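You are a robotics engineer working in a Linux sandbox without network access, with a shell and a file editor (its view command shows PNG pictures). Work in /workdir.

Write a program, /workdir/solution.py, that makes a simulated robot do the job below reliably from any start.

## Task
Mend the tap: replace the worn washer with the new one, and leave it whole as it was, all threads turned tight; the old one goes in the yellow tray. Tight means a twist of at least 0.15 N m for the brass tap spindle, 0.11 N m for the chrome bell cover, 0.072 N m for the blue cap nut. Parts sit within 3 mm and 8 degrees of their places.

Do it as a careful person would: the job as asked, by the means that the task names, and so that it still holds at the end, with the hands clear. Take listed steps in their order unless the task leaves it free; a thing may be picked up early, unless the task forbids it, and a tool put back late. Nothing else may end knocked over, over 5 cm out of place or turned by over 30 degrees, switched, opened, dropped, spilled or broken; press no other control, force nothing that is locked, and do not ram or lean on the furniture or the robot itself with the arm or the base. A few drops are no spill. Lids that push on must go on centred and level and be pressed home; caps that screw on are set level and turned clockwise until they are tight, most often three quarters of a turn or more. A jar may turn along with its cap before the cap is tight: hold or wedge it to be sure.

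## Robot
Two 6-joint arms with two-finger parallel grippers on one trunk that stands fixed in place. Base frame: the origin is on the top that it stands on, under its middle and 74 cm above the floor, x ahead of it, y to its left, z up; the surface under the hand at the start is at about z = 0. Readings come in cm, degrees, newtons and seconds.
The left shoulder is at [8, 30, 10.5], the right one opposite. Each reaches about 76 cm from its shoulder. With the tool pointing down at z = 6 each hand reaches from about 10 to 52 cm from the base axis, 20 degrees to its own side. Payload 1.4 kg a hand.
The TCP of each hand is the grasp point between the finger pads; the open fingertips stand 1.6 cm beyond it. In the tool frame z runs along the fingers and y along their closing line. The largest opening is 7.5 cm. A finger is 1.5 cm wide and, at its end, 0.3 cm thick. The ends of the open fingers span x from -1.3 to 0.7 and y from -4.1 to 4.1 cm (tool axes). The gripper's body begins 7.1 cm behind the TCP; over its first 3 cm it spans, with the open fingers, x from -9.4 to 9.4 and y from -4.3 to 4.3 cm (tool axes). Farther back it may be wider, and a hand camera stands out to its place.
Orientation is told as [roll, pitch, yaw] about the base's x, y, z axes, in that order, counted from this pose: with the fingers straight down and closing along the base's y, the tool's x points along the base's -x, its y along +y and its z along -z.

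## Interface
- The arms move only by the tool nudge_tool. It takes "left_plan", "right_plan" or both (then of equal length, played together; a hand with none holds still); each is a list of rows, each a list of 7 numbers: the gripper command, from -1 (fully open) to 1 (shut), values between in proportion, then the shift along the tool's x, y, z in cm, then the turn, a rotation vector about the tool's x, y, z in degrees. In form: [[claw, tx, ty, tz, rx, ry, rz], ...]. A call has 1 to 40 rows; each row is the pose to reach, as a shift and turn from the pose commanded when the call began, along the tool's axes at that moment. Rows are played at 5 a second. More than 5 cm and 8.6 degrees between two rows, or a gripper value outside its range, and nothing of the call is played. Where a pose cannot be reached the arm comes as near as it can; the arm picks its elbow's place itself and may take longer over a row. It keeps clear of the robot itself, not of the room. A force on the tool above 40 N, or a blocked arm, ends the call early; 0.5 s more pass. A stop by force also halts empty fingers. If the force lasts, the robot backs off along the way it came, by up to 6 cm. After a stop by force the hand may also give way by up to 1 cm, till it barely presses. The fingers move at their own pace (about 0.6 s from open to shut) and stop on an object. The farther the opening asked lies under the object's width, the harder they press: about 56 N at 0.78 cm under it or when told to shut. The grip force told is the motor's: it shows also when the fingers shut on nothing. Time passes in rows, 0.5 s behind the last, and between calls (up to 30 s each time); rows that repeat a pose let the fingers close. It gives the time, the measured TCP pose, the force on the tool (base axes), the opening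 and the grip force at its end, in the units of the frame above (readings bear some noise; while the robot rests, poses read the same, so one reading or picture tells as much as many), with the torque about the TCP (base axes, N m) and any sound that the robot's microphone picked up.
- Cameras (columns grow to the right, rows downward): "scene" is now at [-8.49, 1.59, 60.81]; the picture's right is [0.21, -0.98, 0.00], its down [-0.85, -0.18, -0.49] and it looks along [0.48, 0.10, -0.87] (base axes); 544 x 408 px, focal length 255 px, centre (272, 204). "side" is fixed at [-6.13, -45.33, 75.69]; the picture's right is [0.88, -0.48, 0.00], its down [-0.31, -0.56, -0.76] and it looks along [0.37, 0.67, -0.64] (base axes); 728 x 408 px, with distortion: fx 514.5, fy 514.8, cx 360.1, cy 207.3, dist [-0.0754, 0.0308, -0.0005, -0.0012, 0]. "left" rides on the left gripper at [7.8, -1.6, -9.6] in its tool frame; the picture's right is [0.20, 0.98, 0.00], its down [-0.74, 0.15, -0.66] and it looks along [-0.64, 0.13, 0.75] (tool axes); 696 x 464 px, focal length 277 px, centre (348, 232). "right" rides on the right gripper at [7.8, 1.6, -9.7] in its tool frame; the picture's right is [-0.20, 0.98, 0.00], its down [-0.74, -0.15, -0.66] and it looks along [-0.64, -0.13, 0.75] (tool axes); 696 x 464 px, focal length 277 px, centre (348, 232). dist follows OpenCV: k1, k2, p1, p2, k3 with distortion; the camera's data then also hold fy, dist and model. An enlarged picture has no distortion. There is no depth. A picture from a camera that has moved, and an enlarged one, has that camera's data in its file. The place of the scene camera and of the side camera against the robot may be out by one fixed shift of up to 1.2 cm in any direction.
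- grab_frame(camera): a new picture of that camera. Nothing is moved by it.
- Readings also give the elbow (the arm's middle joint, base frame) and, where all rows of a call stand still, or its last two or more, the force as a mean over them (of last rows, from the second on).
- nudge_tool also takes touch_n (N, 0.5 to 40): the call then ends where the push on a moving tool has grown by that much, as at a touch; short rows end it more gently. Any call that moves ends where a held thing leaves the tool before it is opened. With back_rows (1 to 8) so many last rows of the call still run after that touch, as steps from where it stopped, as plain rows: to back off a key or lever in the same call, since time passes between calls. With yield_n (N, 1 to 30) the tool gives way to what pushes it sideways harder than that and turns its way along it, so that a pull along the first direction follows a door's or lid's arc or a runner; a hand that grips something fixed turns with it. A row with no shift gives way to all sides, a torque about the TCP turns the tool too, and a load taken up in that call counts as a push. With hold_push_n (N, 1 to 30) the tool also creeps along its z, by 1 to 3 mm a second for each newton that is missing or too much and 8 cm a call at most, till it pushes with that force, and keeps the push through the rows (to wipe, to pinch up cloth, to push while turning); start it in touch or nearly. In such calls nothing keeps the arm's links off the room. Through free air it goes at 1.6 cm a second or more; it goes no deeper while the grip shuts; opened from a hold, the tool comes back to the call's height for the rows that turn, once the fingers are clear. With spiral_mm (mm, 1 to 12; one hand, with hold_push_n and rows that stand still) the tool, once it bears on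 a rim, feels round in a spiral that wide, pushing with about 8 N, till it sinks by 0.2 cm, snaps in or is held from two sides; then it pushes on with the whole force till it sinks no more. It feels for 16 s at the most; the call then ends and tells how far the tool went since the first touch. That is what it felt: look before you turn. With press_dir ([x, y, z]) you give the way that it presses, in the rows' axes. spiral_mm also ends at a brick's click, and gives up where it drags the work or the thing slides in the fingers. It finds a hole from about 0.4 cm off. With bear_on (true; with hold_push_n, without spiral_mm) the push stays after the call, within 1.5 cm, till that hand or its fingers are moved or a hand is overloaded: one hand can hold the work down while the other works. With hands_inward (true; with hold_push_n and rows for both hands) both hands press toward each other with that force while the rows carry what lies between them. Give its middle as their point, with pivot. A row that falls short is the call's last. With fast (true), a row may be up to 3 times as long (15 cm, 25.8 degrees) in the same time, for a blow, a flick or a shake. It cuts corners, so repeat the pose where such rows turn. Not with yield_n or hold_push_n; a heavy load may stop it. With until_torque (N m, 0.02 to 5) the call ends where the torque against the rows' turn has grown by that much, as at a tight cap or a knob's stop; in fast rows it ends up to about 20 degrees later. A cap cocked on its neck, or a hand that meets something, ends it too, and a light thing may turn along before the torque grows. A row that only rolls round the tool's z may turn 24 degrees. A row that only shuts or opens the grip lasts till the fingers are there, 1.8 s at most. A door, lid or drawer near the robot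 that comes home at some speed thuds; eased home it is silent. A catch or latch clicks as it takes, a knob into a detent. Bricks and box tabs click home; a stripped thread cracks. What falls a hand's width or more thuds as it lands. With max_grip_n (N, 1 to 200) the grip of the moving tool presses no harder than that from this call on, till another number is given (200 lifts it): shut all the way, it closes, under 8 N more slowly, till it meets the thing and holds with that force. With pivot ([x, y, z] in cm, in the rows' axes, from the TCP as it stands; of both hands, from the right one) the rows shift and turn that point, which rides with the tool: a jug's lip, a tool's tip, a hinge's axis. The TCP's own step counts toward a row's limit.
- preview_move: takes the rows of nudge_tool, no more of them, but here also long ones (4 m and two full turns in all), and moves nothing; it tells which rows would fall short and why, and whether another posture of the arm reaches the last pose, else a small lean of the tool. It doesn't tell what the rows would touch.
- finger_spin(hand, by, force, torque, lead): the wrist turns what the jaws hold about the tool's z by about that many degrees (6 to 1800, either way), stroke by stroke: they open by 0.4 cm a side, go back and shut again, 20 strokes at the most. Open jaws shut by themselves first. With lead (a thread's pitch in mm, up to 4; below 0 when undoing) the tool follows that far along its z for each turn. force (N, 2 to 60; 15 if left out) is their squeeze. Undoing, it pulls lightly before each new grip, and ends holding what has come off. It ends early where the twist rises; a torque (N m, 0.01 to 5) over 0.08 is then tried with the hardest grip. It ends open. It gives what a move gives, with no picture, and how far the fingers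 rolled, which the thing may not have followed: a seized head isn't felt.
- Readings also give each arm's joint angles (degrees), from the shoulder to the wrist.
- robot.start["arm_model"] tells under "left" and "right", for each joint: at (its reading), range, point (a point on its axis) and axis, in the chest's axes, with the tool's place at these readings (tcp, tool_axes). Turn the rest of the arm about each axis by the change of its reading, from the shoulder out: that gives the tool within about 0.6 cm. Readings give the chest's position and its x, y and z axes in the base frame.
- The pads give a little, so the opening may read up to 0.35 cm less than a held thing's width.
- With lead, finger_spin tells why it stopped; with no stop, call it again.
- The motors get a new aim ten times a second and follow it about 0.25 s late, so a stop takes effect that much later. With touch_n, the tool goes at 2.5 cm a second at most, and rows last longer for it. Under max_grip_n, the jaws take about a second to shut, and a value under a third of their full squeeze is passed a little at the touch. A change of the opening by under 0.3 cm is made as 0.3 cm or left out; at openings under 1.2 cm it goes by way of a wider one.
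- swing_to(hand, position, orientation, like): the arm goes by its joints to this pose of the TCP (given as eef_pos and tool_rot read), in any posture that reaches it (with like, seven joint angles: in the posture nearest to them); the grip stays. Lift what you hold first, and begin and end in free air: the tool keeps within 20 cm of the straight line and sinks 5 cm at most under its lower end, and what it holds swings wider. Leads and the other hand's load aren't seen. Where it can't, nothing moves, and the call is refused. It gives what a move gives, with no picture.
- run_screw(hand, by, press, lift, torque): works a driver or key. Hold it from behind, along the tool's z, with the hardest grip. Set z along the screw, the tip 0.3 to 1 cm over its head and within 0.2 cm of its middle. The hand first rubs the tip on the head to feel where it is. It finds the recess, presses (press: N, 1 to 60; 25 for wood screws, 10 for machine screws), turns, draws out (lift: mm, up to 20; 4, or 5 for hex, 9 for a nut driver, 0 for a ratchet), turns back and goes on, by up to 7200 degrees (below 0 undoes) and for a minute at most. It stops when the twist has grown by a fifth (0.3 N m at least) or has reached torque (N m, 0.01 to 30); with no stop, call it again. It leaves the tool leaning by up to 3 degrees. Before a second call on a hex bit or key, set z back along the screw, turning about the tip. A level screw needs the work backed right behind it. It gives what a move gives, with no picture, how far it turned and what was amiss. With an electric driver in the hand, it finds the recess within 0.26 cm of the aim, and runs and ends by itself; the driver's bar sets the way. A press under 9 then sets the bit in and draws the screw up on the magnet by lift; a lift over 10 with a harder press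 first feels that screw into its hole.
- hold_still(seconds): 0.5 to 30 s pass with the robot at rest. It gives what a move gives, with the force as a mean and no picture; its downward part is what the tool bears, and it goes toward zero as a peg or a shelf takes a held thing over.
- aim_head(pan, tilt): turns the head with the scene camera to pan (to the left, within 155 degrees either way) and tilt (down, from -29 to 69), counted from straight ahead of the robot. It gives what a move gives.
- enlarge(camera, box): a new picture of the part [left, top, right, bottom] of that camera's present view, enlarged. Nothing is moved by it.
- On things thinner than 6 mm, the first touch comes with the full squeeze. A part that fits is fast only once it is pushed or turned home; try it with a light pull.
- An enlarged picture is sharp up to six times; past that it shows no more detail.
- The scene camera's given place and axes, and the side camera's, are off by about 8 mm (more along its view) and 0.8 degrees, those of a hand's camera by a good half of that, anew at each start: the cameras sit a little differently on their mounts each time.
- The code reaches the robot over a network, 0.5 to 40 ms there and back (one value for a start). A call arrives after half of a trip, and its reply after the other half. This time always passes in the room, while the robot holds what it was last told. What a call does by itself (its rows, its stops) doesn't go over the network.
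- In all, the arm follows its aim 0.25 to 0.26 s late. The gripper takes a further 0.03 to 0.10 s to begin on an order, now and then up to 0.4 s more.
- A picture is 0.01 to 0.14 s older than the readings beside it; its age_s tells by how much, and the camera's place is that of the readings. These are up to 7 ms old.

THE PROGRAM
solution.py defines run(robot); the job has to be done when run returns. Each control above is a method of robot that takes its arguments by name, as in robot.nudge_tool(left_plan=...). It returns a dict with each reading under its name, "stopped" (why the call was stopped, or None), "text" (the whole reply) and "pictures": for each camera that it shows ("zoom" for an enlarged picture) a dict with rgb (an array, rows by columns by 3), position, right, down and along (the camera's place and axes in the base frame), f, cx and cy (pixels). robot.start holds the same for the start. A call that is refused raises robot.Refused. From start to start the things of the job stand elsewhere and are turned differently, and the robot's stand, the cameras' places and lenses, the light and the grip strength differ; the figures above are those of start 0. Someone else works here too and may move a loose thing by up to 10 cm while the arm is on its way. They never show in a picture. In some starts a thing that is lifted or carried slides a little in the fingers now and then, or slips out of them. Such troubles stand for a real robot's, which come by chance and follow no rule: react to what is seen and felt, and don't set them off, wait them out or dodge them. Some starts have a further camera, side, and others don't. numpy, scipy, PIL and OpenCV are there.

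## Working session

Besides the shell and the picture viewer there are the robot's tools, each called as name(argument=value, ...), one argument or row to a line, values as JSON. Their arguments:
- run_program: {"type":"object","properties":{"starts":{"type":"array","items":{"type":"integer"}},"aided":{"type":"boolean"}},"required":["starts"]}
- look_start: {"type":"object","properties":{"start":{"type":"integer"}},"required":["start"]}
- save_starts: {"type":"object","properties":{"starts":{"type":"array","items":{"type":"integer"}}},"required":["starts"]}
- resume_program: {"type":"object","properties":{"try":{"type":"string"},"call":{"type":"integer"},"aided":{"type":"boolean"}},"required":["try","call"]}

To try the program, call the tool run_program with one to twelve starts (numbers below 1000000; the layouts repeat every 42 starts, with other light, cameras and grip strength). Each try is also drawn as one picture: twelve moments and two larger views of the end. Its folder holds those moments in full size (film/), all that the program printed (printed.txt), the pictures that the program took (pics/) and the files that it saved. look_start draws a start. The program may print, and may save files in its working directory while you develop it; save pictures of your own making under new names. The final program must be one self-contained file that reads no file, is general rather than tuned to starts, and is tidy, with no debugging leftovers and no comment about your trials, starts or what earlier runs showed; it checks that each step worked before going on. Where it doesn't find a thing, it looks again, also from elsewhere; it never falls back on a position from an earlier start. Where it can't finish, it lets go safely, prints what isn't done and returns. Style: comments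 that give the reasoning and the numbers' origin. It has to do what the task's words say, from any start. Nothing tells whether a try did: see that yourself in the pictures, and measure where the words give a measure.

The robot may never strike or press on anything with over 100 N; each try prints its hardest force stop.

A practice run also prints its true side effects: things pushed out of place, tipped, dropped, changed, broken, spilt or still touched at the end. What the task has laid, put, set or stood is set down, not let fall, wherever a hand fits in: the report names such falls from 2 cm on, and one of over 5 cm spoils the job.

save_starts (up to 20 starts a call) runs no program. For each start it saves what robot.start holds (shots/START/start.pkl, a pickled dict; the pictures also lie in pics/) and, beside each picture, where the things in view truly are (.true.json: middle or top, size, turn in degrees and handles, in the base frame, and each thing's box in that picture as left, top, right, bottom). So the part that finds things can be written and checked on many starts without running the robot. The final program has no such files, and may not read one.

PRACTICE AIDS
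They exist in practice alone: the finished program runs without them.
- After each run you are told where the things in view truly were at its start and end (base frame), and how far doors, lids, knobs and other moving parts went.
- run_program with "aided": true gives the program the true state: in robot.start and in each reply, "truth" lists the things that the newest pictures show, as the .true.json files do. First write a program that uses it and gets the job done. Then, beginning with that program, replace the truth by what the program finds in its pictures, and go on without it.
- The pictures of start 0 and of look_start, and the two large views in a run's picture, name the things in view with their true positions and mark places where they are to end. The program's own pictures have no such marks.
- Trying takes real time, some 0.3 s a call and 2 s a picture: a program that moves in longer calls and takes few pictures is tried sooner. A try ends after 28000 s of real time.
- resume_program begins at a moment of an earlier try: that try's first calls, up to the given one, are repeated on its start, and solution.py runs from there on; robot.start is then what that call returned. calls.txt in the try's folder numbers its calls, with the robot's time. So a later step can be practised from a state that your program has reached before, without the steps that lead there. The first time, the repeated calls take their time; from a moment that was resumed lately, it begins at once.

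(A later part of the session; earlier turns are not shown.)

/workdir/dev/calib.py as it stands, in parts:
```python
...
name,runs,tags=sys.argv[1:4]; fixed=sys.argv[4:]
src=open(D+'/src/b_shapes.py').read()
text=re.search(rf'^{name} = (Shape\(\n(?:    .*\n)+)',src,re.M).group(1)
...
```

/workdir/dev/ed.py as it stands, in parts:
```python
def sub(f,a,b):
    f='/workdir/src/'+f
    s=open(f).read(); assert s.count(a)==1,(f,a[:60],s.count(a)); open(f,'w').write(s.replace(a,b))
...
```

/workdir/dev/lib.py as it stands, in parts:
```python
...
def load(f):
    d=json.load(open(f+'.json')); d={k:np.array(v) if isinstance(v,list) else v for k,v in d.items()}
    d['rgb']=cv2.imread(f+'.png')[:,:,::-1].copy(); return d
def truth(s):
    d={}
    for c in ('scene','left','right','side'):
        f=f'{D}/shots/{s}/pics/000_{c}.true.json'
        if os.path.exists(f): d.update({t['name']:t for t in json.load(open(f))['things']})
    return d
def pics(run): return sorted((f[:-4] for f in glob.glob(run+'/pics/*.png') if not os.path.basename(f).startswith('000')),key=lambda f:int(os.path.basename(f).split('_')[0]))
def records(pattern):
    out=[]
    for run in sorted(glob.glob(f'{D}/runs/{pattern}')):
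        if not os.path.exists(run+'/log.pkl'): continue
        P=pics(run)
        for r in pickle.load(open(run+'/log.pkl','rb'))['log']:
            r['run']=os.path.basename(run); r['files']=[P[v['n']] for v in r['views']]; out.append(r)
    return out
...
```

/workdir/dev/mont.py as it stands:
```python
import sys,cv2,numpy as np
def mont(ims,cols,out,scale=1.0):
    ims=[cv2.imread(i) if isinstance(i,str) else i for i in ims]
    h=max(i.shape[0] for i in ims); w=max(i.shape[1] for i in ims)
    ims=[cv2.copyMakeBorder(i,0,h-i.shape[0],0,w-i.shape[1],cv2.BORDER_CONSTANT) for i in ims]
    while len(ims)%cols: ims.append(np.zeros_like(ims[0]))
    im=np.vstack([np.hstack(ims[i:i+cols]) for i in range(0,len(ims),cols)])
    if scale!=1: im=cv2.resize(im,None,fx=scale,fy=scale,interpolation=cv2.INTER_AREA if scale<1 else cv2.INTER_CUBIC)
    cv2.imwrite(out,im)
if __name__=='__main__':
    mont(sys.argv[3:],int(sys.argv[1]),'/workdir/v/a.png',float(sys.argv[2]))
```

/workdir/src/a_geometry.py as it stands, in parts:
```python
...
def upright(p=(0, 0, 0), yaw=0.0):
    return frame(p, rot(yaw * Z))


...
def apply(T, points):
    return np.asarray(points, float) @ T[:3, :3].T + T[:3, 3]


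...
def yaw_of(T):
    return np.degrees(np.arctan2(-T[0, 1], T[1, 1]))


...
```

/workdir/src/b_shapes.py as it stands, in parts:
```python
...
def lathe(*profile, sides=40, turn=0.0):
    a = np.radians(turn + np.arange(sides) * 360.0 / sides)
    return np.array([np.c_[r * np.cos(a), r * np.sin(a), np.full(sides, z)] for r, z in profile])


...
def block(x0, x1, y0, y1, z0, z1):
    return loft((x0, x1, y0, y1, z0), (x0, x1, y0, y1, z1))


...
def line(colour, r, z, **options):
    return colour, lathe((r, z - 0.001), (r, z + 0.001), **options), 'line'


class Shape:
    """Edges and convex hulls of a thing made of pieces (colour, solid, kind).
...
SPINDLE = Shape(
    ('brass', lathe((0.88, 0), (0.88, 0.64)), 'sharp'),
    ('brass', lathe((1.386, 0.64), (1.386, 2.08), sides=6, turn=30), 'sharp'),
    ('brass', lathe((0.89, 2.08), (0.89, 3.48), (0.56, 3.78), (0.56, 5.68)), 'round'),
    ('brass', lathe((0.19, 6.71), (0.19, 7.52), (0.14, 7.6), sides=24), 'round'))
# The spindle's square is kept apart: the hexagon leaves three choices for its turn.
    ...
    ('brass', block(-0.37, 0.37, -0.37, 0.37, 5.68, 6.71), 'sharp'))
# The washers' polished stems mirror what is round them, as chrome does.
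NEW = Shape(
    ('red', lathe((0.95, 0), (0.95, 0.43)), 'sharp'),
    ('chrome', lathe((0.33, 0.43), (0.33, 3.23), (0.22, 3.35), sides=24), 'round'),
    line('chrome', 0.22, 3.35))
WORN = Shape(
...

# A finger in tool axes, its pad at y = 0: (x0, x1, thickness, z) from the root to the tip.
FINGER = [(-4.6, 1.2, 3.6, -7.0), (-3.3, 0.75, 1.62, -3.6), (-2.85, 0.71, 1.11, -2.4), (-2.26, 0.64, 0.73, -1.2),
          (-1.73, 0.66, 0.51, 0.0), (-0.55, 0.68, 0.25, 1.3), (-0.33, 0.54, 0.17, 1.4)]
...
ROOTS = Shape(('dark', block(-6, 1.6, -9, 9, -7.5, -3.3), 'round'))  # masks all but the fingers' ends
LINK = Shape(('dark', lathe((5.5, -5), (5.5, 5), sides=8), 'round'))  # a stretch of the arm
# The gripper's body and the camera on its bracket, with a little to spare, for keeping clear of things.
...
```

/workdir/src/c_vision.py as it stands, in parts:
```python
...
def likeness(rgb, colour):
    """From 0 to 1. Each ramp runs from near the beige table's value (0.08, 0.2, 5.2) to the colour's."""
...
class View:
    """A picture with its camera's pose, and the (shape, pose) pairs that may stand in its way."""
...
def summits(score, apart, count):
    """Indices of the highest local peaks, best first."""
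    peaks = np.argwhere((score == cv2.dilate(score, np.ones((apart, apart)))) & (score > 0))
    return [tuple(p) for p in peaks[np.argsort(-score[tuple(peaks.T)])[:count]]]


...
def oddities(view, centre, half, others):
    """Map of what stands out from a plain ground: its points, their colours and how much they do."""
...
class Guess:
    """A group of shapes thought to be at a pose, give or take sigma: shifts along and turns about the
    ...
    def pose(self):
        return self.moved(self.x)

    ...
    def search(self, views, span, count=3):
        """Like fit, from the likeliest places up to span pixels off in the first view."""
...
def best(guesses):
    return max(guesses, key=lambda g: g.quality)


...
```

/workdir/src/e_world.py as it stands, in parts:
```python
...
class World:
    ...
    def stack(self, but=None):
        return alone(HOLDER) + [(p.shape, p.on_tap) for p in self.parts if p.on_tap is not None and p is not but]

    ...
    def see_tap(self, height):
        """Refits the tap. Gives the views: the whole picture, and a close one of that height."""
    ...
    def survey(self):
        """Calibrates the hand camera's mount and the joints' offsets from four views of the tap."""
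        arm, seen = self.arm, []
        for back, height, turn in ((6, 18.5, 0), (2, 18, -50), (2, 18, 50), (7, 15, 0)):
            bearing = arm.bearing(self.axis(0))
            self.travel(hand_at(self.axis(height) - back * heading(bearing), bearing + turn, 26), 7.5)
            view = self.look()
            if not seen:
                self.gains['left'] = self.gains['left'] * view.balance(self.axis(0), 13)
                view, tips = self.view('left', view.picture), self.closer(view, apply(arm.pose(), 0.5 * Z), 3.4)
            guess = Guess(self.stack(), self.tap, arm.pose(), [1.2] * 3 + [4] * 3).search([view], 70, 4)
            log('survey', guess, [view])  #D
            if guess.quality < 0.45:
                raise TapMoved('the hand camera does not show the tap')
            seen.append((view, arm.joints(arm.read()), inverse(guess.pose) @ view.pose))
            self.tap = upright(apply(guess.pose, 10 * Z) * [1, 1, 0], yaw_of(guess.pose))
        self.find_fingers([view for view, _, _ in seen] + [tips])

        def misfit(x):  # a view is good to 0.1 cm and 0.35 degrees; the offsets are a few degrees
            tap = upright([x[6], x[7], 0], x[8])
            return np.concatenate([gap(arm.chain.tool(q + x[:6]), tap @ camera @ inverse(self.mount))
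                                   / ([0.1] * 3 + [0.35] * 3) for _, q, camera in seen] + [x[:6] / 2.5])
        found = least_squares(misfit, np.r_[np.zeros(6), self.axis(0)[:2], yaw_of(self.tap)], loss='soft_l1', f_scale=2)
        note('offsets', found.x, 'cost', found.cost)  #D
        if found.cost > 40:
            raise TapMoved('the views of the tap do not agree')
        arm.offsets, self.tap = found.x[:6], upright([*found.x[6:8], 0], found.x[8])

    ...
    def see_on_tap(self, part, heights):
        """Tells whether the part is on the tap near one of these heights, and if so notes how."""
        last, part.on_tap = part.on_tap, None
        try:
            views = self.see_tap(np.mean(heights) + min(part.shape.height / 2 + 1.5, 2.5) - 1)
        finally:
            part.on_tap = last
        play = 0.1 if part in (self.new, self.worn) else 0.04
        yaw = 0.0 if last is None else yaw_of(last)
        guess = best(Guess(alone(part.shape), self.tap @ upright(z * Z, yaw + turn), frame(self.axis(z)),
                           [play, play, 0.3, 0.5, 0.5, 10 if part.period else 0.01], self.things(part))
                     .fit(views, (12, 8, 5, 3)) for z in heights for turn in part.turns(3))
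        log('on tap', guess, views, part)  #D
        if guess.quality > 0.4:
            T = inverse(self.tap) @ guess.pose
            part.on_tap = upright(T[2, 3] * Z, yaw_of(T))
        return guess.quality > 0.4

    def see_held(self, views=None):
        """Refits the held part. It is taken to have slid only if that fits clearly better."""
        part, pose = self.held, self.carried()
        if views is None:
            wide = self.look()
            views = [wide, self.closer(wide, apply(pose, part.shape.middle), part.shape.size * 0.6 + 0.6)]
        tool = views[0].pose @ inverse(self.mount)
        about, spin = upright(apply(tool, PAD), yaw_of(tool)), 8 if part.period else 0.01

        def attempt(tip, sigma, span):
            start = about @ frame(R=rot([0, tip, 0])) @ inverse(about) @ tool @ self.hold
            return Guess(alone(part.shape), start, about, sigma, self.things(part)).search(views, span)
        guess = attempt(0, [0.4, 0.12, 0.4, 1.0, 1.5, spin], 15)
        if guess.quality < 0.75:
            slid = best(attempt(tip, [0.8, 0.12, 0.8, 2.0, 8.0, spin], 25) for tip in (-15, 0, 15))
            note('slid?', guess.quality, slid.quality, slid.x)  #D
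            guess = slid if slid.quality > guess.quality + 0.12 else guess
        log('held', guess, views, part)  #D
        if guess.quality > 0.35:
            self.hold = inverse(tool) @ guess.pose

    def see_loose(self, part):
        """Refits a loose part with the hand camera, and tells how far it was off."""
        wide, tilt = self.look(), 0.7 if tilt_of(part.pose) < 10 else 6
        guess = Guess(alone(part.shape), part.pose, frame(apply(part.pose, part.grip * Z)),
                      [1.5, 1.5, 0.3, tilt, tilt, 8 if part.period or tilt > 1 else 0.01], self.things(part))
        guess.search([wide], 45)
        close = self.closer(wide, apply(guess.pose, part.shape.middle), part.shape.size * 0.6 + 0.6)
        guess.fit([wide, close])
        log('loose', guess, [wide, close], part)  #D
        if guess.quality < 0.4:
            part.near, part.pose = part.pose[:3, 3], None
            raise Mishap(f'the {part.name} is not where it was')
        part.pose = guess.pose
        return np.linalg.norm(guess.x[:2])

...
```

```bash
cd /workdir; cat src/f_job.py
```

```text
# --------------------------------------------------------------------------------------------- job

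SWING = 60  # strokes go from this far on one side of the arm's plane to as far on the other
# Offsets tried in turn where a part catches: (outward, sideways). A fit takes in about 0.12 either way.
PECKS = [(0, 0), (-0.15, 0), (0.15, 0), (0, 0.13), (0, -0.13), (-0.3, 0), (0.3, 0), (-0.15, 0.13), (-0.15, -0.13),
         (0.15, 0.13), (0.15, -0.13), (0, 0), (-0.45, 0), (0.45, 0)]
# Turns tried where the handle catches on the square; it takes in about 4 degrees either way.
TWISTS = [0, 6, -6, 0, 12, -12, 30, -30, 24, -24, 36, -36, 18, -18, 42, -42]


class Job(World):
    """The handling. Each step goes on from whatever is known, so it can be tried again after a mishap."""

    def steps(self):
        off = [self.cap, self.handle, self.bell, self.spindle]
        return ([('look the things over', self.prepare, ())]
                + [(f'take off the {p.name}', self.put_aside, (p,)) for p in off]
                + [('put the worn washer in the yellow tray', self.discard, (self.worn,))]
                + [(f'fit the {p.name}', self.fit, (p,)) for p in [self.new] + off[::-1]]
                + [('take the hand away', self.withdraw, ())])

    def persist(self, step, arguments):
        mishap = None
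        for _ in range(8):
            try:
                if mishap:
                    self.recover(mishap)
                return step(*arguments)
            except Mishap as error:
                mishap = error
                print(f'Trying again: {mishap}.')
                mark(self, 'mishap', error)  #D
        raise GiveUp(mishap)

    def recover(self, mishap):
        """Gets the hand into free air, with its part if that is still in the fingers and comes along."""
        arm, part = self.arm, self.held
        if part and not (self.grips(part) and arm.rise(1.0) > 0.5):
            part.near, self.held = self.carried()[:3, 3], None
        if not self.held:
            arm.grip(max(arm.opening, min(arm.width() + 1.5, 7.5)))
        self.travel(arm.aim() if apply(arm.aim(), PAD)[2] > 17 else raised(arm.aim(), 17 - apply(arm.aim(), PAD)[2]))
        arm.trim()
        if isinstance(mishap, TapMoved):
            self.tap = self.find_tap()

    def prepare(self):
        if self.tap is None:
            self.tap = self.find_tap()
            # The right hand isn't needed, and may stand near the yellow tray: 14 cm to the right it is clear.
            self.robot.nudge_tool(right_plan=[[-1, k, -3.5 * k, 0, 0, 0, 0] for k in (1, 2, 3, 4)])
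        self.survey()
        self.scene_error = self.tap @ inverse(self.find_tap(['scene'])) @ self.scene_error
        self.find_tray()
        self.find(self.new)
        check(self, self.new)  #D

    def withdraw(self):
        arm = self.arm
        self.travel(hand_at(arm.base + 26 * heading(20) + 19 * Z, 20, 10), 7.5)

    # Gripping and setting down.

    def grips(self, part):
        return abs(self.arm.width() - part.width) < 0.5

    def carrying(self, place, yaw):
        """The hand's pose, with that yaw, that has the held part upright at place."""
        T = inverse(self.hold)
        return upright(place, yaw - yaw_of(T)) @ T

    def lean_for(self, part):
        """The least lean at which the wrist can do all that the part needs on the tap, with 2 degrees to spare."""
        bearing, low, high = self.arm.bearing(self.axis(0)), part.seat + part.grip, self.top(part) + 1.3 + part.grip
        needs = [(self.axis(z), bearing + turn) for z, turn in ((low + 1.3, -64), (low + 1.3, 64), (high, -46), (high, 46))]
        if part is self.worn:
            needs.append((self.tray_spot() + (part.grip + 1) * Z, self.arm.bearing(self.tray_spot())))
        for lean in range(10, 38, 2):
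            if self.arm.reaches(*(hand_at(point, yaw, lean) for point, yaw in needs)):
                break
        return lean + 2

    def grasp(self, part, tool, pose):
        """Comes down round the part from where the hand is, and grips it."""
        arm = self.arm
        arm.move(arm.reachable(raised(tool, apply(arm.aim(), PAD)[2] - apply(tool, PAD)[2])), raised(tool, 0.8), step=2.5)
        arm.settle(tool, step=1.0)
        hold = inverse(arm.pose()) @ pose
        arm.grip(0.0, max_grip_n=25)
        note('closed', part.name, arm.width())  #D
        if not self.grips(part):
            raise Mishap(f'the fingers missed the {part.name}')
        hold[1, 3] -= apply(hold, part.grip * Z)[1]  # the fingers draw it to their middle
        return hold

    def fetch(self, part):
        """Gets the part into the hand from wherever it is."""
        if self.held is part:
            return self.see_held()
        if part.on_tap is None and part.pose is None:
            self.seek(part)
        if part.on_tap is not None:
            self.take_off(part)
        else:
            self.pick_up(part)
        if not self.grips(part):
            raise Mishap(f'the {part.name} has slipped')
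        self.see_held()
        check(self, part)  #D

    def seek(self, part):
        """Finds a lost part. If it was lost at the tap, it may be on there."""
        if part.near is not None and np.linalg.norm((part.near - self.axis(0))[:2]) < 3:
            self.go_over_tap(part)
            if self.see_on_tap(part, [part.seat, *part.ledges] + [part.mouth] * bool(part.pitch)):
                return
        self.find(part)

    def go_over_tap(self, part):
        bearing = self.arm.bearing(self.axis(0))
        height = max(self.top(), part.seat + part.shape.height, 10.2) + 1.8
        self.travel(hand_at(self.axis(height) - 2 * heading(bearing), bearing, self.lean_for(part)), part.opening)

    def take_off(self, part):
        arm = self.arm
        self.go_over_tap(part)
        if not self.see_on_tap(part, [part.on_tap[2, 3]]):
            part.near, part.on_tap = self.axis(0), None
            raise Mishap(f'the {part.name} is not seen on the tap')
        bearing, lean, pose = arm.bearing(self.axis(0)), self.lean_for(part), self.tap @ part.on_tap
        yaw = part.grip_yaw(pose, bearing - SWING + part.period / 2 if part.pitch else bearing)
        hold = self.grasp(part, hand_at(apply(pose, part.grip * Z), yaw, lean), pose)
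        if part.pitch:
            hold = self.unscrew(part, lean)
        part.on_tap, self.held, self.hold = None, part, hold
        arm.rise(self.top() + 0.8 - self.foot(), 1.5)
        arm.move(turned(arm.aim(), self.axis(0), wrap(bearing - yaw_of(arm.aim()))))

    def pick_up(self, part):
        """Picks up a standing part from the side that leaves the most room."""
        arm, lean = self.arm, self.lean_for(part)
        for _ in range(3):
            centre = apply(part.pose, part.grip * Z)
            bearing = arm.bearing(centre)
            tools = [hand_at(centre, part.grip_yaw(part.pose, bearing + turn), lean) for turn in (0, 30, -30, 60, -60, 90, -90)]
            tools = [T for T in tools if arm.reaches(T, raised(T, 3))] or [arm.reachable(tools[0])]
            tool = max(tools, key=lambda T: min(self.clearance(T, part.opening, part), 1.5))
            self.travel(frame((part.shape.height + 2.5 - part.grip) * Z - heading(yaw_of(tool))) @ tool, part.opening)
            before = part.pose
            if self.see_loose(part) < 1.2:
                break
        tool = frame(apply(part.pose, part.grip * Z) - centre) @ turned(tool, centre, wrap(yaw_of(part.pose) - yaw_of(before)))
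        self.hold = self.grasp(part, tool, part.pose)
        self.held, part.pose = part, None
        arm.rise(3, 1.5)

    def set_down(self, place):
        """Lowers the held part till the ground bears it, takes the push off, lets go and looks."""
        arm, part, yaw = self.arm, self.held, self.arm.bearing(place)
        self.travel(self.carrying(place + 1.5 * Z, yaw))
        self.see_held()
        arm.move(arm.reachable(self.carrying(place + 0.7 * Z, yaw)))
        arm.trim()
        for _ in range(5):
            arm.move(raised(arm.aim(), -0.45), step=0.25)
            if gap(arm.pose(), arm.aim())[2] > 0.3:
                break
        else:
            raise Mishap(f'the {part.name} finds no ground')
        pose = self.carried()
        note('set', part.name, pose[:3, 3] - place, tilt_of(pose), gap(arm.pose(), arm.aim()))  #D
        arm.move(raised(arm.pose(), -0.1))
        arm.grip(part.opening)
        self.held, part.pose = None, upright(pose[:3, 3], yaw_of(pose))
        arm.move(arm.reachable(raised(arm.aim(), part.shape.height - part.grip + 2.0)), step=2.0)
        self.see_loose(part)
        check(self, part)  #D

    def park(self):
        """Stands the held part on the table, where the hand has room now and when it comes back for it."""
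        arm, part = self.arm, self.held
        for place in self.free_spots():
            if all(p.pose is None or np.linalg.norm(p.pose[:3, 3] - place) > 8 for p in self.parts):
                tool = self.carrying(place, arm.bearing(place))
                if self.clearance(tool, 7.5, part) > 1.5 and arm.reaches(tool, raised(tool, 3)):
                    return self.set_down(place)
        raise GiveUp(f'there is no room for the {part.name}')

    def put_aside(self, part):
        if part.pose is None or self.held:
            self.fetch(part)
            self.park()

    def tray_spot(self):
        """1.5 cm to the arm's side of the yellow tray's middle, on its floor."""
        return self.tray[:3, 3] + 0.4 * Z - 1.5 * heading(self.arm.bearing(self.tray[:3, 3]))

    def in_tray(self, part):
        return part.pose is not None and np.all(np.abs(apply(inverse(self.tray) @ part.pose, part.shape.middle)[:2])
                                                < np.divide(TRAY, 2) - 1)

    def discard(self, part):
        arm = self.arm
        if part.on_tap is None and part.pose is None and not self.held:
            self.seek(part)
        if not self.in_tray(part):
            self.fetch(part)
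            bearing = arm.bearing(self.tray_spot())
            self.travel(self.carrying(self.tray_spot() + 7 * Z - 4 * heading(bearing), bearing))
            found = find_oblongs(self.look(), 'yellow', TRAY, self.tray[:3, 3], 16)
            note('tray', [(s, T[:3, 3] - self.tray[:3, 3]) for s, T in found])  #D
            if not found or found[0][0] < 0.4:
                self.find_tray()
                raise Mishap('the yellow tray is not where it was')
            self.tray = found[0][1]
            self.set_down(self.tray_spot())
        if not self.in_tray(part):
            raise Mishap(f'the {part.name} is not in the yellow tray')

    # Threads. The gripped part counts as on the tap, and its pose there follows the strokes.

    def swing(self):
        return wrap(yaw_of(self.arm.aim()) - self.arm.bearing(self.axis(0)))

    def arc(self, start, by, rise, step):
        n = max(1, int(np.ceil(abs(by) / step - 0.2)))
        return [raised(turned(start, self.axis(0), by * k / n), rise * k / n) for k in range(1, n + 1)]

    def turn(self, part, by, step, **options):
        """Turns the gripped part along its thread; above 0 undoes. Tells whether the torque stopped it."""
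        arm, before = self.arm, self.swing()
        rows = self.arc(arm.aim(), by, part.pitch * by / 360, step)
        stopped = arm.play(rows + rows[-1:], 0.0, fast=step > 8, **options)
        by = self.swing() - before
        part.on_tap = upright(part.pitch * by / 360 * Z, by) @ part.on_tap
        if not self.grips(part):
            raise Mishap(f'the fingers came off the {part.name}')
        return stopped

    def regrip(self, part, way, lean):
        """Lets go, and grips again as many of the hexagon's flats farther that way as the wrist allows."""
        arm = self.arm
        start = hand_at(self.axis(part.on_tap[2, 3] + part.grip), yaw_of(arm.aim()), lean)
        rows = [arm.aim()] * 2 + self.arc(start, way * 60 * ((SWING + 3 - way * self.swing()) // 60), 0, 20)
        arm.play(rows + rows[-1:] * 3, [part.opening - 0.4] * (len(rows) + 1) + [0.0] * 2, fast=True)

    def follows_pull(self):
        """A free part follows a light pull; one on its thread gives 0.1 cm at most."""
        arm, aim = self.arm, self.arm.aim()
        went = arm.rise(0.7)
        if 0.2 < went < 0.5:
            went += arm.rise(0.7)
        note('pull', went)  #D
        if went < 0.5:
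            arm.move(aim)
        return went >= 0.5

    def unscrew(self, part, lean):
        """Strokes till the part comes away; gives its pose in the hand."""
        arm = self.arm
        while part.on_tap[2, 3] < part.mouth + 0.4:
            self.turn(part, SWING - self.swing(), 20)
            hold = inverse(arm.pose()) @ self.tap @ part.on_tap
            # It is pulled before the fingers let go, from a turn before the thread's end or the view's 0.15.
            if part.on_tap[2, 3] > part.mouth - part.pitch - 0.05 and self.follows_pull():
                note('off', part.name, part.on_tap[2, 3])  #D
                return hold
            self.regrip(part, -1, lean)
        raise Mishap(f'the {part.name} does not come off')

    def start_thread(self, part):
        """Presses the part on its thread with some 3 N and turns clockwise, till it holds against a pull."""
        arm = self.arm
        for k, aside in enumerate(PECKS):
            if k or not part.ledges:
                self.align(part.mouth + 0.55, aside)
            arm.move(raised(arm.aim(), part.mouth - 0.45 - self.foot()), step=0.3)
            low = self.foot()  #D
            rows = self.arc(arm.aim(), -SWING - self.swing(), 0, 8)
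            arm.play(rows + rows[-1:], until_torque=0.4)
            pose = inverse(self.tap) @ self.carried()
            note('TRY', 'thread', part.name, aside, low, self.foot())  #D
            if not self.follows_pull():
                self.held, part.on_tap = None, upright((part.mouth - part.pitch / 4) * Z, yaw_of(pose))
                return
        raise Mishap(f'the {part.name} does not take its thread')

    def screw_down(self, part):
        """Fast strokes, slow ones for the last turn or so, and short steps once the torque grows."""
        arm, lean, idle = self.arm, self.lean_for(part), []
        while part.on_tap[2, 3] > part.seat - 0.3:
            self.regrip(part, 1, lean)
            far = part.on_tap[2, 3] > part.seat + 1.1 * part.pitch
            stopped = self.turn(part, -SWING - self.swing(), 20 if far else 7, until_torque=0.5 if far else part.tight + 0.08)
            note('stroke', part.name, part.on_tap[2, 3], stopped, arm.twist(), arm.width(), gap(arm.pose(), arm.aim()))  #D
            if not stopped:
                idle.append(arm.twist())
            elif self.tighten(part, lean, np.median(idle or [0.1])):
                return
        raise Mishap(f'the {part.name} does not get tight')

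    def tighten(self, part, lean, idle):
        """The arm twists back after a stop, so the end is made in steps of 4 degrees (0.04 N m), let go under load.

        The reading has a noise of 0.04 N m, on top of the joints' friction: hence 60 % more than is asked, twice.
        """
        arm, goal = self.arm, idle + 1.6 * part.tight + 0.04
        arm.grip(0.0, max_grip_n=45)  # with 25 N the fingers would ride over the hexagon's corners
        for _ in range(16):
            if self.swing() < -SWING:
                self.regrip(part, 1, lean)
            self.turn(part, -4, 4)
            note('snug', part.name, self.swing(), arm.twist(), goal, arm.width())  #D
            if arm.twist() > goal:
                arm.grip(0.0)
                if arm.twist() > goal - 0.03:
                    return True
        return False

    # Putting parts on.

    def align(self, height, aside, twist=0.0):
        """Brings the held part's underside onto the tap's axis at that height, by sight."""
        arm, part = self.arm, self.held
        bearing = arm.bearing(self.axis(0))

        def goal():
            yaw = bearing + (SWING - 20 if part.pitch else 0)  # leaves 100 degrees to start the thread
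            if part is self.handle:
                yaw += wrap(yaw_of(self.tap @ self.square) + twist - yaw_of(self.carrying(0 * Z, yaw) @ self.hold), 90)
            return self.carrying(self.axis(height) + rot(bearing * Z) @ [*aside, 0], yaw)
        for _ in range(2):
            arm.settle(goal())
            self.see_held(self.see_tap(height + 0.5))
            miss = (goal() @ self.hold - self.carried())[:2, 3]
            note('align', part.name, height, miss)  #D
            if np.linalg.norm(miss) < 0.05:
                return
        arm.settle(goal())

    def see_square(self, view):
        """The hexagon's turn leaves three choices for that of the spindle's square."""
        close, spindle = self.closer(view, self.axis(12.8), 1.5), self.tap @ self.spindle.on_tap
        guesses = [Guess(alone(SQUARE), spindle @ upright(yaw=turn), frame(self.axis(12.6)),
                         [0.05, 0.05, 0.05, 0.01, 0.01, 3], self.things()).fit([close], (10, 6, 4, 3)) for turn in (0, 30, 60)]
        note('square', [(round(g.quality, 2), round(yaw_of(g.pose))) for g in guesses])  #D
        log('square', best(guesses), [close])  #D
        self.square = inverse(self.tap) @ best(guesses).pose

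    def feel_past(self, ledge, aligned):
        """Lowers the held part past a ledge with 5 N at most; where it catches, tries again a little aside."""
        arm, part = self.arm, self.held
        on_square = part is self.handle and ledge == part.ledges[-1]
        for aside, twist in [((0, 0), t) for t in TWISTS] if on_square else [(a, 0) for a in PECKS]:
            if not aligned:
                self.align(ledge + 0.35, aside, twist)
            arm.move(raised(arm.aim(), ledge - 0.7 - self.foot()), step=0.3)
            note('TRY', part.name, ledge, aside, twist, self.foot())  #D
            if self.foot() < ledge - 0.35:
                return
            aligned = False
            arm.rise(0.4)
        raise Mishap(f'the {part.name} does not go on')

    def fit(self, part):
        arm = self.arm
        self.fetch(part)
        bearing, above = arm.bearing(self.axis(0)), self.top() + 1.2
        self.travel(self.carrying(self.axis(above), bearing))
        views = self.see_tap(above - 0.5)
        self.see_held(views)
        if part is self.handle:
            self.see_square(views[0])
        arm.move(arm.reachable(self.carrying(self.axis(above), bearing)))
        for k, ledge in enumerate(part.ledges):
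            self.feel_past(ledge, k > 0)
        if part.pitch:
            self.start_thread(part)
            self.screw_down(part)
        else:
            arm.move(raised(arm.aim(), part.seat - 0.4 - self.foot()), step=0.3)
            note('seated', self.foot())  #D
            if self.foot() > part.seat + 0.3:
                raise Mishap(f'the {part.name} does not reach its seat')
            self.held, part.on_tap = None, upright(part.seat * Z, yaw_of(inverse(self.tap) @ self.carried()))
        arm.grip(part.opening)
        self.go_over_tap(part)
        if not self.see_on_tap(part, [part.seat]) or abs(part.on_tap[2, 3] - part.seat) > 0.25:
            raise Mishap(f'the {part.name} is not on its seat')
        part.on_tap[2, 3] = part.seat
        check(self, part)  #D

    def let_go(self):
        """After a failure: stands down what the hand holds, and takes the hand away."""
        try:
            self.recover(None)
            if self.held:
                self.park()
            self.withdraw()
        except (Mishap, GiveUp) as error:
            print(f'The hand could not be taken clear: {error}.')


def run(robot):
    job = Job(robot)
    steps = job.steps()
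    job, steps = debug_start(job, steps)  #D
    for k, (name, step, arguments) in enumerate(steps):
        try:
            mark(job, name)  #D
            job.persist(step, arguments)
        except GiveUp as reason:
            print(f'Giving up: {reason}. Not done: {"; ".join(name for name, _, _ in steps[k:])}.')
            note('GAVE UP', reason)  #D
            return job.let_go()
    print('The tap is mended.')
    note('DONE')  #D
```

```bash
cd /workdir; cat src/z_debug.py dev/build.py dev/lib.py dev/ed.py
```

```text
import pickle, io, time, traceback
np.set_printoptions(precision=2, suppress=True, linewidth=220)
LOG, MARKS, NOW, COUNT, TRUTH, AXIS = [], [], [None], [0], {}, [None]
_FILE = open('out.txt', 'w')
SHAPES = dict(HOLDER=HOLDER, CAP=CAP, HANDLE=HANDLE, BELL=BELL, SPINDLE=SPINDLE, SQUARE=SQUARE, NEW=NEW, WORN=WORN, F0=FINGERS[0], F1=FINGERS[1], PALM=PALM, ROOTS=ROOTS, LINK=LINK)
NAMES = {id(s): n for n, s in SHAPES.items()}
LONG = {'cap nut': 'blue cap nut', 'handle': 'chrome cross handle', 'bell cover': 'chrome bell cover', 'spindle': 'brass tap spindle', 'worn washer': 'worn washer', 'new washer': 'new washer'}
def now(): return NOW[0].arm.reply['time_s'] if NOW[0] else 0.0
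def note(*a):
    line = ' '.join(str(x) for x in [f"{now():6.1f}", *[round(float(x), 2) if isinstance(x, (float, np.floating)) else x for x in a]])
    _FILE.write(line.replace('\n', ' ') + '\n'); _FILE.flush()
def named(group): return [(NAMES[id(s)], T) for s, T in group]
def log(tag, guess, views, part=None):
    note(tag, part.name if part else '', 'q', guess.quality, guess.x)
    LOG.append(dict(tag=tag, part=part.name if part else '', t=now(), views=[dict(n=v.picture.get('number'), pose=v.pose, gains=v.gains, screens=named(v.screens)) for v in views],
                    group=named(guess.group), first=guess.first, about=guess.about, sigma=guess.sigma, others=named(guess.others), x=guess.x, q=guess.quality))
def log_map(tag, rgb, a, b):
    im = np.clip(rgb, 0, 255).astype(np.uint8)[:, :, ::-1].copy(); im2 = im.copy(); im2[a == 0] //= 3; im2[b] = (0, 255, 0)
    cv2.imwrite(f'map_{tag}_{now():.0f}.png', np.hstack([im, im2]))
class Counted:
    def __init__(self, robot): self.r = robot; self.start = robot.start; self.Refused = robot.Refused; learn(robot.start)
    def __getattr__(self, name):
        def call(**k):
            reply = getattr(self.r, name)(**k); learn(reply)
            if name in ('grab_frame', 'enlarge'):
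                for p in reply['pictures'].values(): p['number'] = COUNT[0]; COUNT[0] += 1
            if name == 'nudge_tool':
                if reply['stopped']: note('STOP', reply['stopped'][:120])
                for word in ('thud', 'crack', 'click'):
                    if word in reply['text']: note('SOUND', word, reply['time_s'])
            return reply
        return call
def learn(r):
    for t in r.get('truth', []): TRUTH[t['name']] = t
    if AXIS[0] is None and 'blue cap nut' in TRUTH: AXIS[0] = apply(inverse(true_holder()), [*TRUTH['blue cap nut']['centre'][:2], 0])
def true_holder():
    t = TRUTH['tap in its holder']; return upright([*t['centre'][:2], 0], t['yaw'])
def check(job, part):
    t = TRUTH.get(LONG[part.name])
    if t is None or AXIS[0] is None: return
    mine = job.carried() if job.held is part else (part.pose if part.pose is not None else job.tap @ part.on_tap)
    rel = rot([0, 0, yaw_of(job.tap) - job.arm.bearing(mine[:3, 3])])
    a = rel @ apply(inverse(job.tap) @ mine, part.shape.middle); b = rel @ (apply(inverse(true_holder()), t['centre']) - AXIS[0])
    note('   CHECK', part.name, 'err', a - b, 'true', b, 'tilt', tilt_of(mine), t['tilt'], 'yaw', wrap(yaw_of(mine) - yaw_of(job.tap)), wrap(t['yaw'] - yaw_of(true_holder())))
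class Pack(pickle.Pickler):
    def persistent_id(self, o): return NAMES.get(id(o)) if isinstance(o, Shape) else ('robot' if isinstance(o, Counted) else ('class:' + o.__name__ if isinstance(o, type) and o.__name__ in ('Job', 'Arm', 'Chain', 'Part', 'Mishap', 'TapMoved') else None))
    def reducer_override(self, o):
        if type(o).__name__ in ('Job', 'Arm', 'Chain', 'Part'):
            return object.__new__, (type(o),), {k: v for k, v in vars(o).items() if k != 'reply'}
        return NotImplemented
STEP = [0]
def mark(job, name, error=None):
    if error is None: STEP[0] = [n for n, _, _ in job.steps()].index(name)
    note('MARK', len(MARKS), name, error or '')
    b = io.BytesIO(); Pack(b).dump((job, error))
    MARKS.append(dict(name=name, t=now(), step=STEP[0], state=b.getvalue(), axis=AXIS[0]))
    dump()
def dump(): pickle.dump(dict(log=LOG, marks=MARKS), open('log.pkl', 'wb'))
SAVED = None
_Job_init = Job.__init__
def _init(self, robot):
    if SAVED is None: _Job_init(self, robot)
    else: self.robot = robot
Job.__init__ = _init
_steps = Job.steps
Job.steps = lambda self: _steps(self) if hasattr(self, 'arm') else []
def debug_start(job, steps):
    if SAVED is not None:
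        robot = job.robot
        u = pickle.Unpickler(io.BytesIO(SAVED['state']))
        u.persistent_load = lambda k: robot if k == 'robot' else globals()[k[6:]] if k.startswith('class:') else SHAPES[k]
        job, error = u.load(); job.arm.reply = robot.start; AXIS[0] = SAVED['axis']; NOW[0] = job
        steps = job.steps()[SAVED['step']:]
        if error is not None:
            name, step, arguments = steps[0]; first = [error]
            def again(*a):
                if first: job.recover(first.pop())
                return step(*a)
            steps[0] = (name, again, arguments)
    NOW[0] = job
    return job, plan(job, steps)
def plan(job, steps): return steps
_run = run
def run(robot):
    t0 = time.process_time()
    try: _run(Counted(robot))
    except Exception:
        note('CRASH', traceback.format_exc()); print(traceback.format_exc()[-1500:])
    finally: note('cpu', time.process_time() - t0); dump()
"""build.py final | [extra.py] [RUN MARK]"""
import sys,glob,pickle,re,os
D=os.path.dirname(os.path.abspath(__file__))+'/..'
def source(final=False):
    files=sorted(glob.glob(D+'/src/[a-y]_*.py'))
    s='\n\n\n'.join(open(f).read().strip('\n') for f in files)+'\n'
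    if final: return ''.join(l for l in s.splitlines(True) if not l.rstrip().endswith('#D'))
    return s
if __name__=='__main__':
    a=sys.argv[1:]
    if a==['final']: out=source(True)
    else:
        out=source()+open(D+'/src/z_debug.py').read()
        if a and a[0].endswith('.py'): out+=open(a.pop(0)).read()
        if a:
            run=glob.glob(f'{D}/runs/{a[0]}')[0]
            m=pickle.load(open(run+'/log.pkl','rb'))['marks'][int(a[1])]
            out+='SAVED=pickle.loads('+repr(pickle.dumps(m))+')\n'
            calls=[l.split() for l in open(run+'/calls.txt') if l[0].isdigit()]
            print(m['name'],m['t'],'resume at',[c for c in calls if abs(float(c[1])-m['t'])<0.06 and c[3]=='nudge_tool'])
    compile(out,'solution.py','exec'); open(D+'/solution.py','w').write(out); print(len(out.splitlines()),'lines')
"""offline access to the program's code and to logged fits"""
import sys,os,glob,pickle,json,time
sys.path.insert(0,os.path.dirname(os.path.abspath(__file__)))
from build import source,D
from mont import mont
exec(compile(source(),'<solution>','exec'))
np.set_printoptions(precision=2, suppress=True, linewidth=200)
SHAPES = dict(HOLDER=HOLDER, CAP=CAP, HANDLE=HANDLE, BELL=BELL, SPINDLE=SPINDLE, SQUARE=SQUARE, NEW=NEW, WORN=WORN, F0=FINGERS[0], F1=FINGERS[1], PALM=PALM, ROOTS=ROOTS, LINK=LINK)
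def note(*a): pass
def log(*a): pass
def log_map(*a): pass
def load(f):
    d=json.load(open(f+'.json')); d={k:np.array(v) if isinstance(v,list) else v for k,v in d.items()}
    d['rgb']=cv2.imread(f+'.png')[:,:,::-1].copy(); return d
def truth(s):
    d={}
    for c in ('scene','left','right','side'):
        f=f'{D}/shots/{s}/pics/000_{c}.true.json'
        if os.path.exists(f): d.update({t['name']:t for t in json.load(open(f))['things']})
    return d
def pics(run): return sorted((f[:-4] for f in glob.glob(run+'/pics/*.png') if not os.path.basename(f).startswith('000')),key=lambda f:int(os.path.basename(f).split('_')[0]))
def records(pattern):
    out=[]
    for run in sorted(glob.glob(f'{D}/runs/{pattern}')):
        if not os.path.exists(run+'/log.pkl'): continue
        P=pics(run)
        for r in pickle.load(open(run+'/log.pkl','rb'))['log']:
            r['run']=os.path.basename(run); r['files']=[P[v['n']] for v in r['views']]; out.append(r)
    return out
def shaped(g,S=None): return [((S or SHAPES)[n],T) for n,T in g]
def views_of(r,S=None): return [View(load(f),v['gains'],v['pose'],shaped(v['screens'],S)) for f,v in zip(r['files'],r['views'])]
def guess_of(r,S=None):
    g=Guess(shaped(r['group'],S),r['first'],r['about'],r['sigma'],shaped(r['others'],S)); g.x=r['x'].copy(); g.quality=r['q']; return g
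def draw(v,g,text=''):
    im=np.asarray(v.picture['rgb'])[:,:,::-1].copy(); s=Samples(v,g.group,g.pose,g.others,4)
    if len(s.local):
        s.match(g.pose,3); e=s.error(g.pose)
        for p,ok in zip(v.project(apply(g.pose,s.local)),(np.abs(e)<1.2)&(s.weight>0.01)): cv2.circle(im,tuple(np.round(p*16).astype(int)),20,(0,255,0) if ok else (0,0,255),-1,cv2.LINE_AA,4)
    cv2.putText(im,text,(4,20),0,.7,(255,0,255),2); return im
def overlay(r,k=-1): return draw(views_of(r)[k],guess_of(r),f"{r['run']} t{r['t']:.0f} {r['tag']} {r['part'][:7]} q{r['q']:.2f}")
if __name__=='__main__':
    # lib.py COLS SCALE run:tag[:part[:t0[:t1[:view]]]]
    ims=[]
    for a in sys.argv[3:]:
        run,tag,part,t0,t1,k=(a.split(':')+['']*4)[:6]
        lo=float(t0 or 0); hi=float(t1) if t1 else (lo+0.5 if t0 else 1e9)
        ims+=[overlay(r,int(k or -1)) for r in records(run) if r['tag'].startswith(tag) and r['part'].startswith(part) and lo-0.5<=r['t']<=hi]
    print(len(ims)); mont(ims[:30],int(sys.argv[1]),D+'/v/a.png',float(sys.argv[2]))
def sub(f,a,b):
    f='/workdir/src/'+f
    s=open(f).read(); assert s.count(a)==1,(f,a[:60],s.count(a)); open(f,'w').write(s.replace(a,b))
def block(f,start,end,new):
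    """replace from `start` up to (not including) `end`"""
    f='/workdir/src/'+f
    s=open(f).read(); assert s.count(start)==1,(f,start,s.count(start)); i=s.index(start); j=s.index(end,i+1) if end else len(s)
    open(f,'w').write(s[:i]+new+s[j:])
```

```bash
cd /workdir; cat > /tmp/e1.py <<'EOF'
import sys; sys.path.insert(0,'/workdir/dev')
from ed import *
B='b_shapes.py'
sub(B,"lathe((0.88, 0), (0.88, 0.64))","lathe((0.85, 0), (0.85, 0.64))")
sub(B,"lathe((0.19, 6.71), (0.19, 7.52), (0.14, 7.6), sides=24)","lathe((0.22, 6.71), (0.22, 7.52), (0.16, 7.6), sides=24)")
block(B,"# The washers' polished","\n# A finger in tool","""# The washers' polished stems mirror what is round them, as chrome does.
STEM = ('chrome', lathe((0.35, 0.43), (0.35, 3.25), (0.23, 3.39), sides=24), 'round'), line('chrome', 0.23, 3.39)
NEW = Shape(('red', lathe((0.95, 0), (0.95, 0.43)), 'sharp'), *STEM)
WORN = Shape(('dark', lathe((0.94, 0), (0.94, 0.43)), 'round'), *STEM)
""")
sub(B,"lathe((5.5, -5), (5.5, 5), sides=8)","lathe((4.2, -3.5), (4.2, 3.5), sides=8)")
W='e_world.py'
block(W,"        last, part.on_tap = part.on_tap, None","        play = 0.1","""        views = self.see_tap(np.mean(heights) + min(part.shape.height / 2 + 1.5, 2.5) - 1)
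""")
sub(W,"yaw = 0.0 if last is None else yaw_of(last)","yaw = 0.0 if part.on_tap is None else yaw_of(part.on_tap)")
sub(W,"""            guess = Guess(self.stack(), self.tap, arm.pose(), [1.2] * 3 + [4] * 3).search([view], 70, 4)
""","""            guess = best(Guess(self.stack(), self.tap @ upright(yaw=turn), arm.pose(), [1.2] * 3 + [4] * 3)
                         .search([view], 70, 4) for turn in ([0] if seen else [0, 90, 180, 270]))
""")
sub(W,"apply(pose, part.shape.middle), part.shape.size * 0.6 + 0.6)]","apply(pose, part.shape.middle), 4.5)]")
sub(W,"apply(guess.pose, part.shape.middle), part.shape.size * 0.6 + 0.6)","apply(guess.pose, part.shape.middle), 4.5)")
EOF
python3 /tmp/e1.py; ls runs/025*; cat runs/025_start29/out.txt | cut -c1-220 | tail -30; cat runs/025_start9/out.txt | cut -c1-220 | tail -30
```

```text
runs/025_start13:
calls.txt
film
film.png
log.pkl
map_spots_145.png
map_spots_166.png
map_spots_256.png
map_spots_359.png
out.txt
pics
printed.txt
solution.py

runs/025_start29:
calls.txt
film
film.png
log.pkl
out.txt
pics
printed.txt
solution.py

runs/025_start4:
calls.txt
film
film.png
log.pkl
map_spots_151.png
map_spots_186.png
map_spots_276.png
map_spots_386.png
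out.txt
pics
printed.txt
solution.py

runs/025_start9:
calls.txt
film
film.png
log.pkl
out.txt
pics
printed.txt
solution.py
  17.7 survey  q 0.83 [-2.72 -0.96  0.59  1.26 -4.55  2.  ]
  20.7 survey  q 0.74 [ 0.18 -0.63 -0.27 -3.27 -3.7   1.05]
  24.8 survey  q 0.62 [ 0.14  1.49 -0.1   3.05 -1.76 -0.93]
  27.8 survey  q 0.83 [-0.14 -0.38 -0.48  0.42 -4.31 -0.09]
  27.8 fingers  q 0.9 [-0.09  0.    0.2  -0.21 -0.12  0.09]
  27.8 offsets [ -0.01  -0.5    1.14   3.54   1.2    2.09  33.63  19.93 -94.5 ] cost 4.55
  27.8 find_tap  q 0.55 [-0.06 -0.12  0.    0.    0.    0.3 ]
  27.8 tray 0.15 [28.8 12.2  0. ] 130.0
  27.8 tray 0.1 [33.6  3.4  0. ] 110.0
  27.8 tray 0.76 [27.6 -1.8  0. ] 80.0
  27.8 suspects new washer scene [[49.  35.2  0. ]] [11.1]
  27.8 find new washer q 0.0 [0. 0. 0. 0. 0. 0.]
  27.8 suspects new washer left [] []
  31.7 suspects new washer scene [[49.  35.2  0. ]] [11.7]
  31.7 find new washer q 0.0 [0. 0. 0. 0. 0. 0.]
  31.7 suspects new washer left [] []
  34.9 suspects new washer scene [[49.  35.2  0. ]] [11.5]
  34.9 find new washer q 0.0 [0. 0. 0. 0. 0. 0.]
  34.9 suspects new washer left [] []
  37.4 suspects new washer scene [[49.  35.2  0. ]] [11.6]
  37.4 find new washer q 0.0 [0. 0. 0. 0. 0. 0.]
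  37.4 suspects new washer left [] []
  40.6 suspects new washer scene [[49.  35.2  0. ]] [11.8]
  40.6 find new washer q 0.0 [0. 0. 0. 0. 0. 0.]
  40.6 suspects new washer left [] []
  44.6 suspects new washer scene [[49.  35.2  0. ]] [11.0]
  44.6 find new washer q 0.0 [0. 0. 0. 0. 0. 0.]
  44.6 suspects new washer left [] []
  44.6 GAVE UP the new washer is nowhere to be seen
  51.0 cpu 5.77
   0.0 find_tap  q 0.83 [-0.12  0.    0.   -0.    0.   -1.17]
   5.2 survey  q 0.72 [ 0.62  1.27 -0.07 -1.4   3.22  4.06]
   8.1 survey  q 0.68 [-0.42 -0.35  0.55  0.23  1.9  -0.14]
  12.2 survey  q 0.59 [-0.45 -0.07  0.17 -4.41  0.46  3.08]
  15.1 survey  q 0.82 [-0.65 -1.06  0.71 -3.13  3.58  0.65]
  15.1 fingers  q 0.97 [-0.35  0.05  0.56 -0.11  0.18  0.42]
  15.1 offsets [ -0.05  -0.44   0.27  -3.03  -1.     3.24  20.19   5.34 -76.94] cost 11.38
  15.1 find_tap  q 0.8 [-0.13  0.03  0.    0.    0.   -1.21]
  15.1 tray 0.99 [ 34.8 -16.2   0. ] 115.0
  15.1 suspects new washer scene [] []
  15.1 suspects new washer left [] []
  19.6 suspects new washer scene [[28.  31.8  0. ]] [16.4]
  19.6 find new washer q 0.0 [0. 0. 0. 0. 0. 0.]
  19.6 suspects new washer left [[27.6 31.8  0. ]] [17.2]
  19.6 find new washer q 0.55 [ 0.23 -0.07  0.17  0.18 -0.06 -1.53]
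  22.9 suspects new washer scene [] []
  22.9 suspects new washer left [] []
  25.2 suspects new washer scene [[28.  31.8  0. ]] [15.0]
  25.2 find new washer q 0.0 [0. 0. 0. 0. 0. 0.]
  25.2 suspects new washer left [[28.  31.8  0. ]] [18.5]
  25.2 find new washer q 0.51 [0.34 0.21 0.18 0.31 0.04 2.03]
  28.4 suspects new washer scene [[28.  31.8  0. ]] [16.2]
  28.4 find new washer q 0.0 [0. 0. 0. 0. 0. 0.]
  28.4 suspects new washer left [[27.2 31.6  0. ]] [17.8]
  28.4 find new washer q 0.55 [ 0.57 -0.33 -0.04 -0.08  0.44  1.77]
  32.5 suspects new washer scene [] []
  32.5 suspects new washer left [[28.4 31.6  0. ]] [21.8]
  32.5 find new washer q 0.59 [ 0.55  0.3   0.24 -0.05  0.14  0.42]
  32.5 GAVE UP the new washer is nowhere to be seen
  38.8 cpu 4.98
```

```bash
cd /workdir; cat > /tmp/t1.py <<'EOF'
import sys; sys.path.insert(0,'/workdir/dev')
from lib import *
R=records('025_start29'); r=[x for x in R if x['tag']=='survey'][-1]; gl=r['views'][0]['gains']
r=[x for x in R if x['tag']=='find_tap'][-1]; gs=r['views'][0]['gains']
P=pics(D+'/runs/025_start29'); print([os.path.basename(p) for p in P][-26:])
print(truth(29)['new washer'])
ims=[]
for f in P[-26:]:
    if f.endswith('left'):
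        v=View(load(f),gl); points,rgb,odd=oddities(v,np.array([30,20,0]),28,[])
        like=likeness(rgb,'red'); sc=cv2.GaussianBlur((np.minimum(odd,60)*like).astype(np.float32),(0,0),NEW.size)
        print(f[-10:],[(points[p][:2],round(float(sc[p]),1)) for p in summits(sc-1,21,3)])
        ims.append(np.asarray(v.picture['rgb'])[:,:,::-1].copy())
mont(ims,3,D+'/v/a.png',0.7)
EOF
python3 /tmp/t1.py
```

```text
['034_zoom', '035_left', '036_scene', '037_zoom', '038_zoom', '039_left', '041_scene', '042_zoom', '043_zoom', '044_left', '046_scene', '047_zoom', '048_zoom', '049_left', '051_scene', '052_zoom', '053_zoom', '054_left', '056_scene', '057_zoom', '058_zoom', '059_left', '061_scene', '062_zoom', '063_zoom', '064_left']
{'name': 'new washer', 'centre': [20.0, 35.5, 2.2], 'size': [1.9, 1.9, 3.4], 'yaw': -90.0, 'tilt': 0, 'foot_top_z': [0.5, 3.9], 'box': [191, 249, 201, 266]}
s/035_left []
s/039_left []
s/044_left []
s/049_left []
s/054_left [(array([53.4, 26.8]), 1.5)]
s/059_left []
s/064_left []
```

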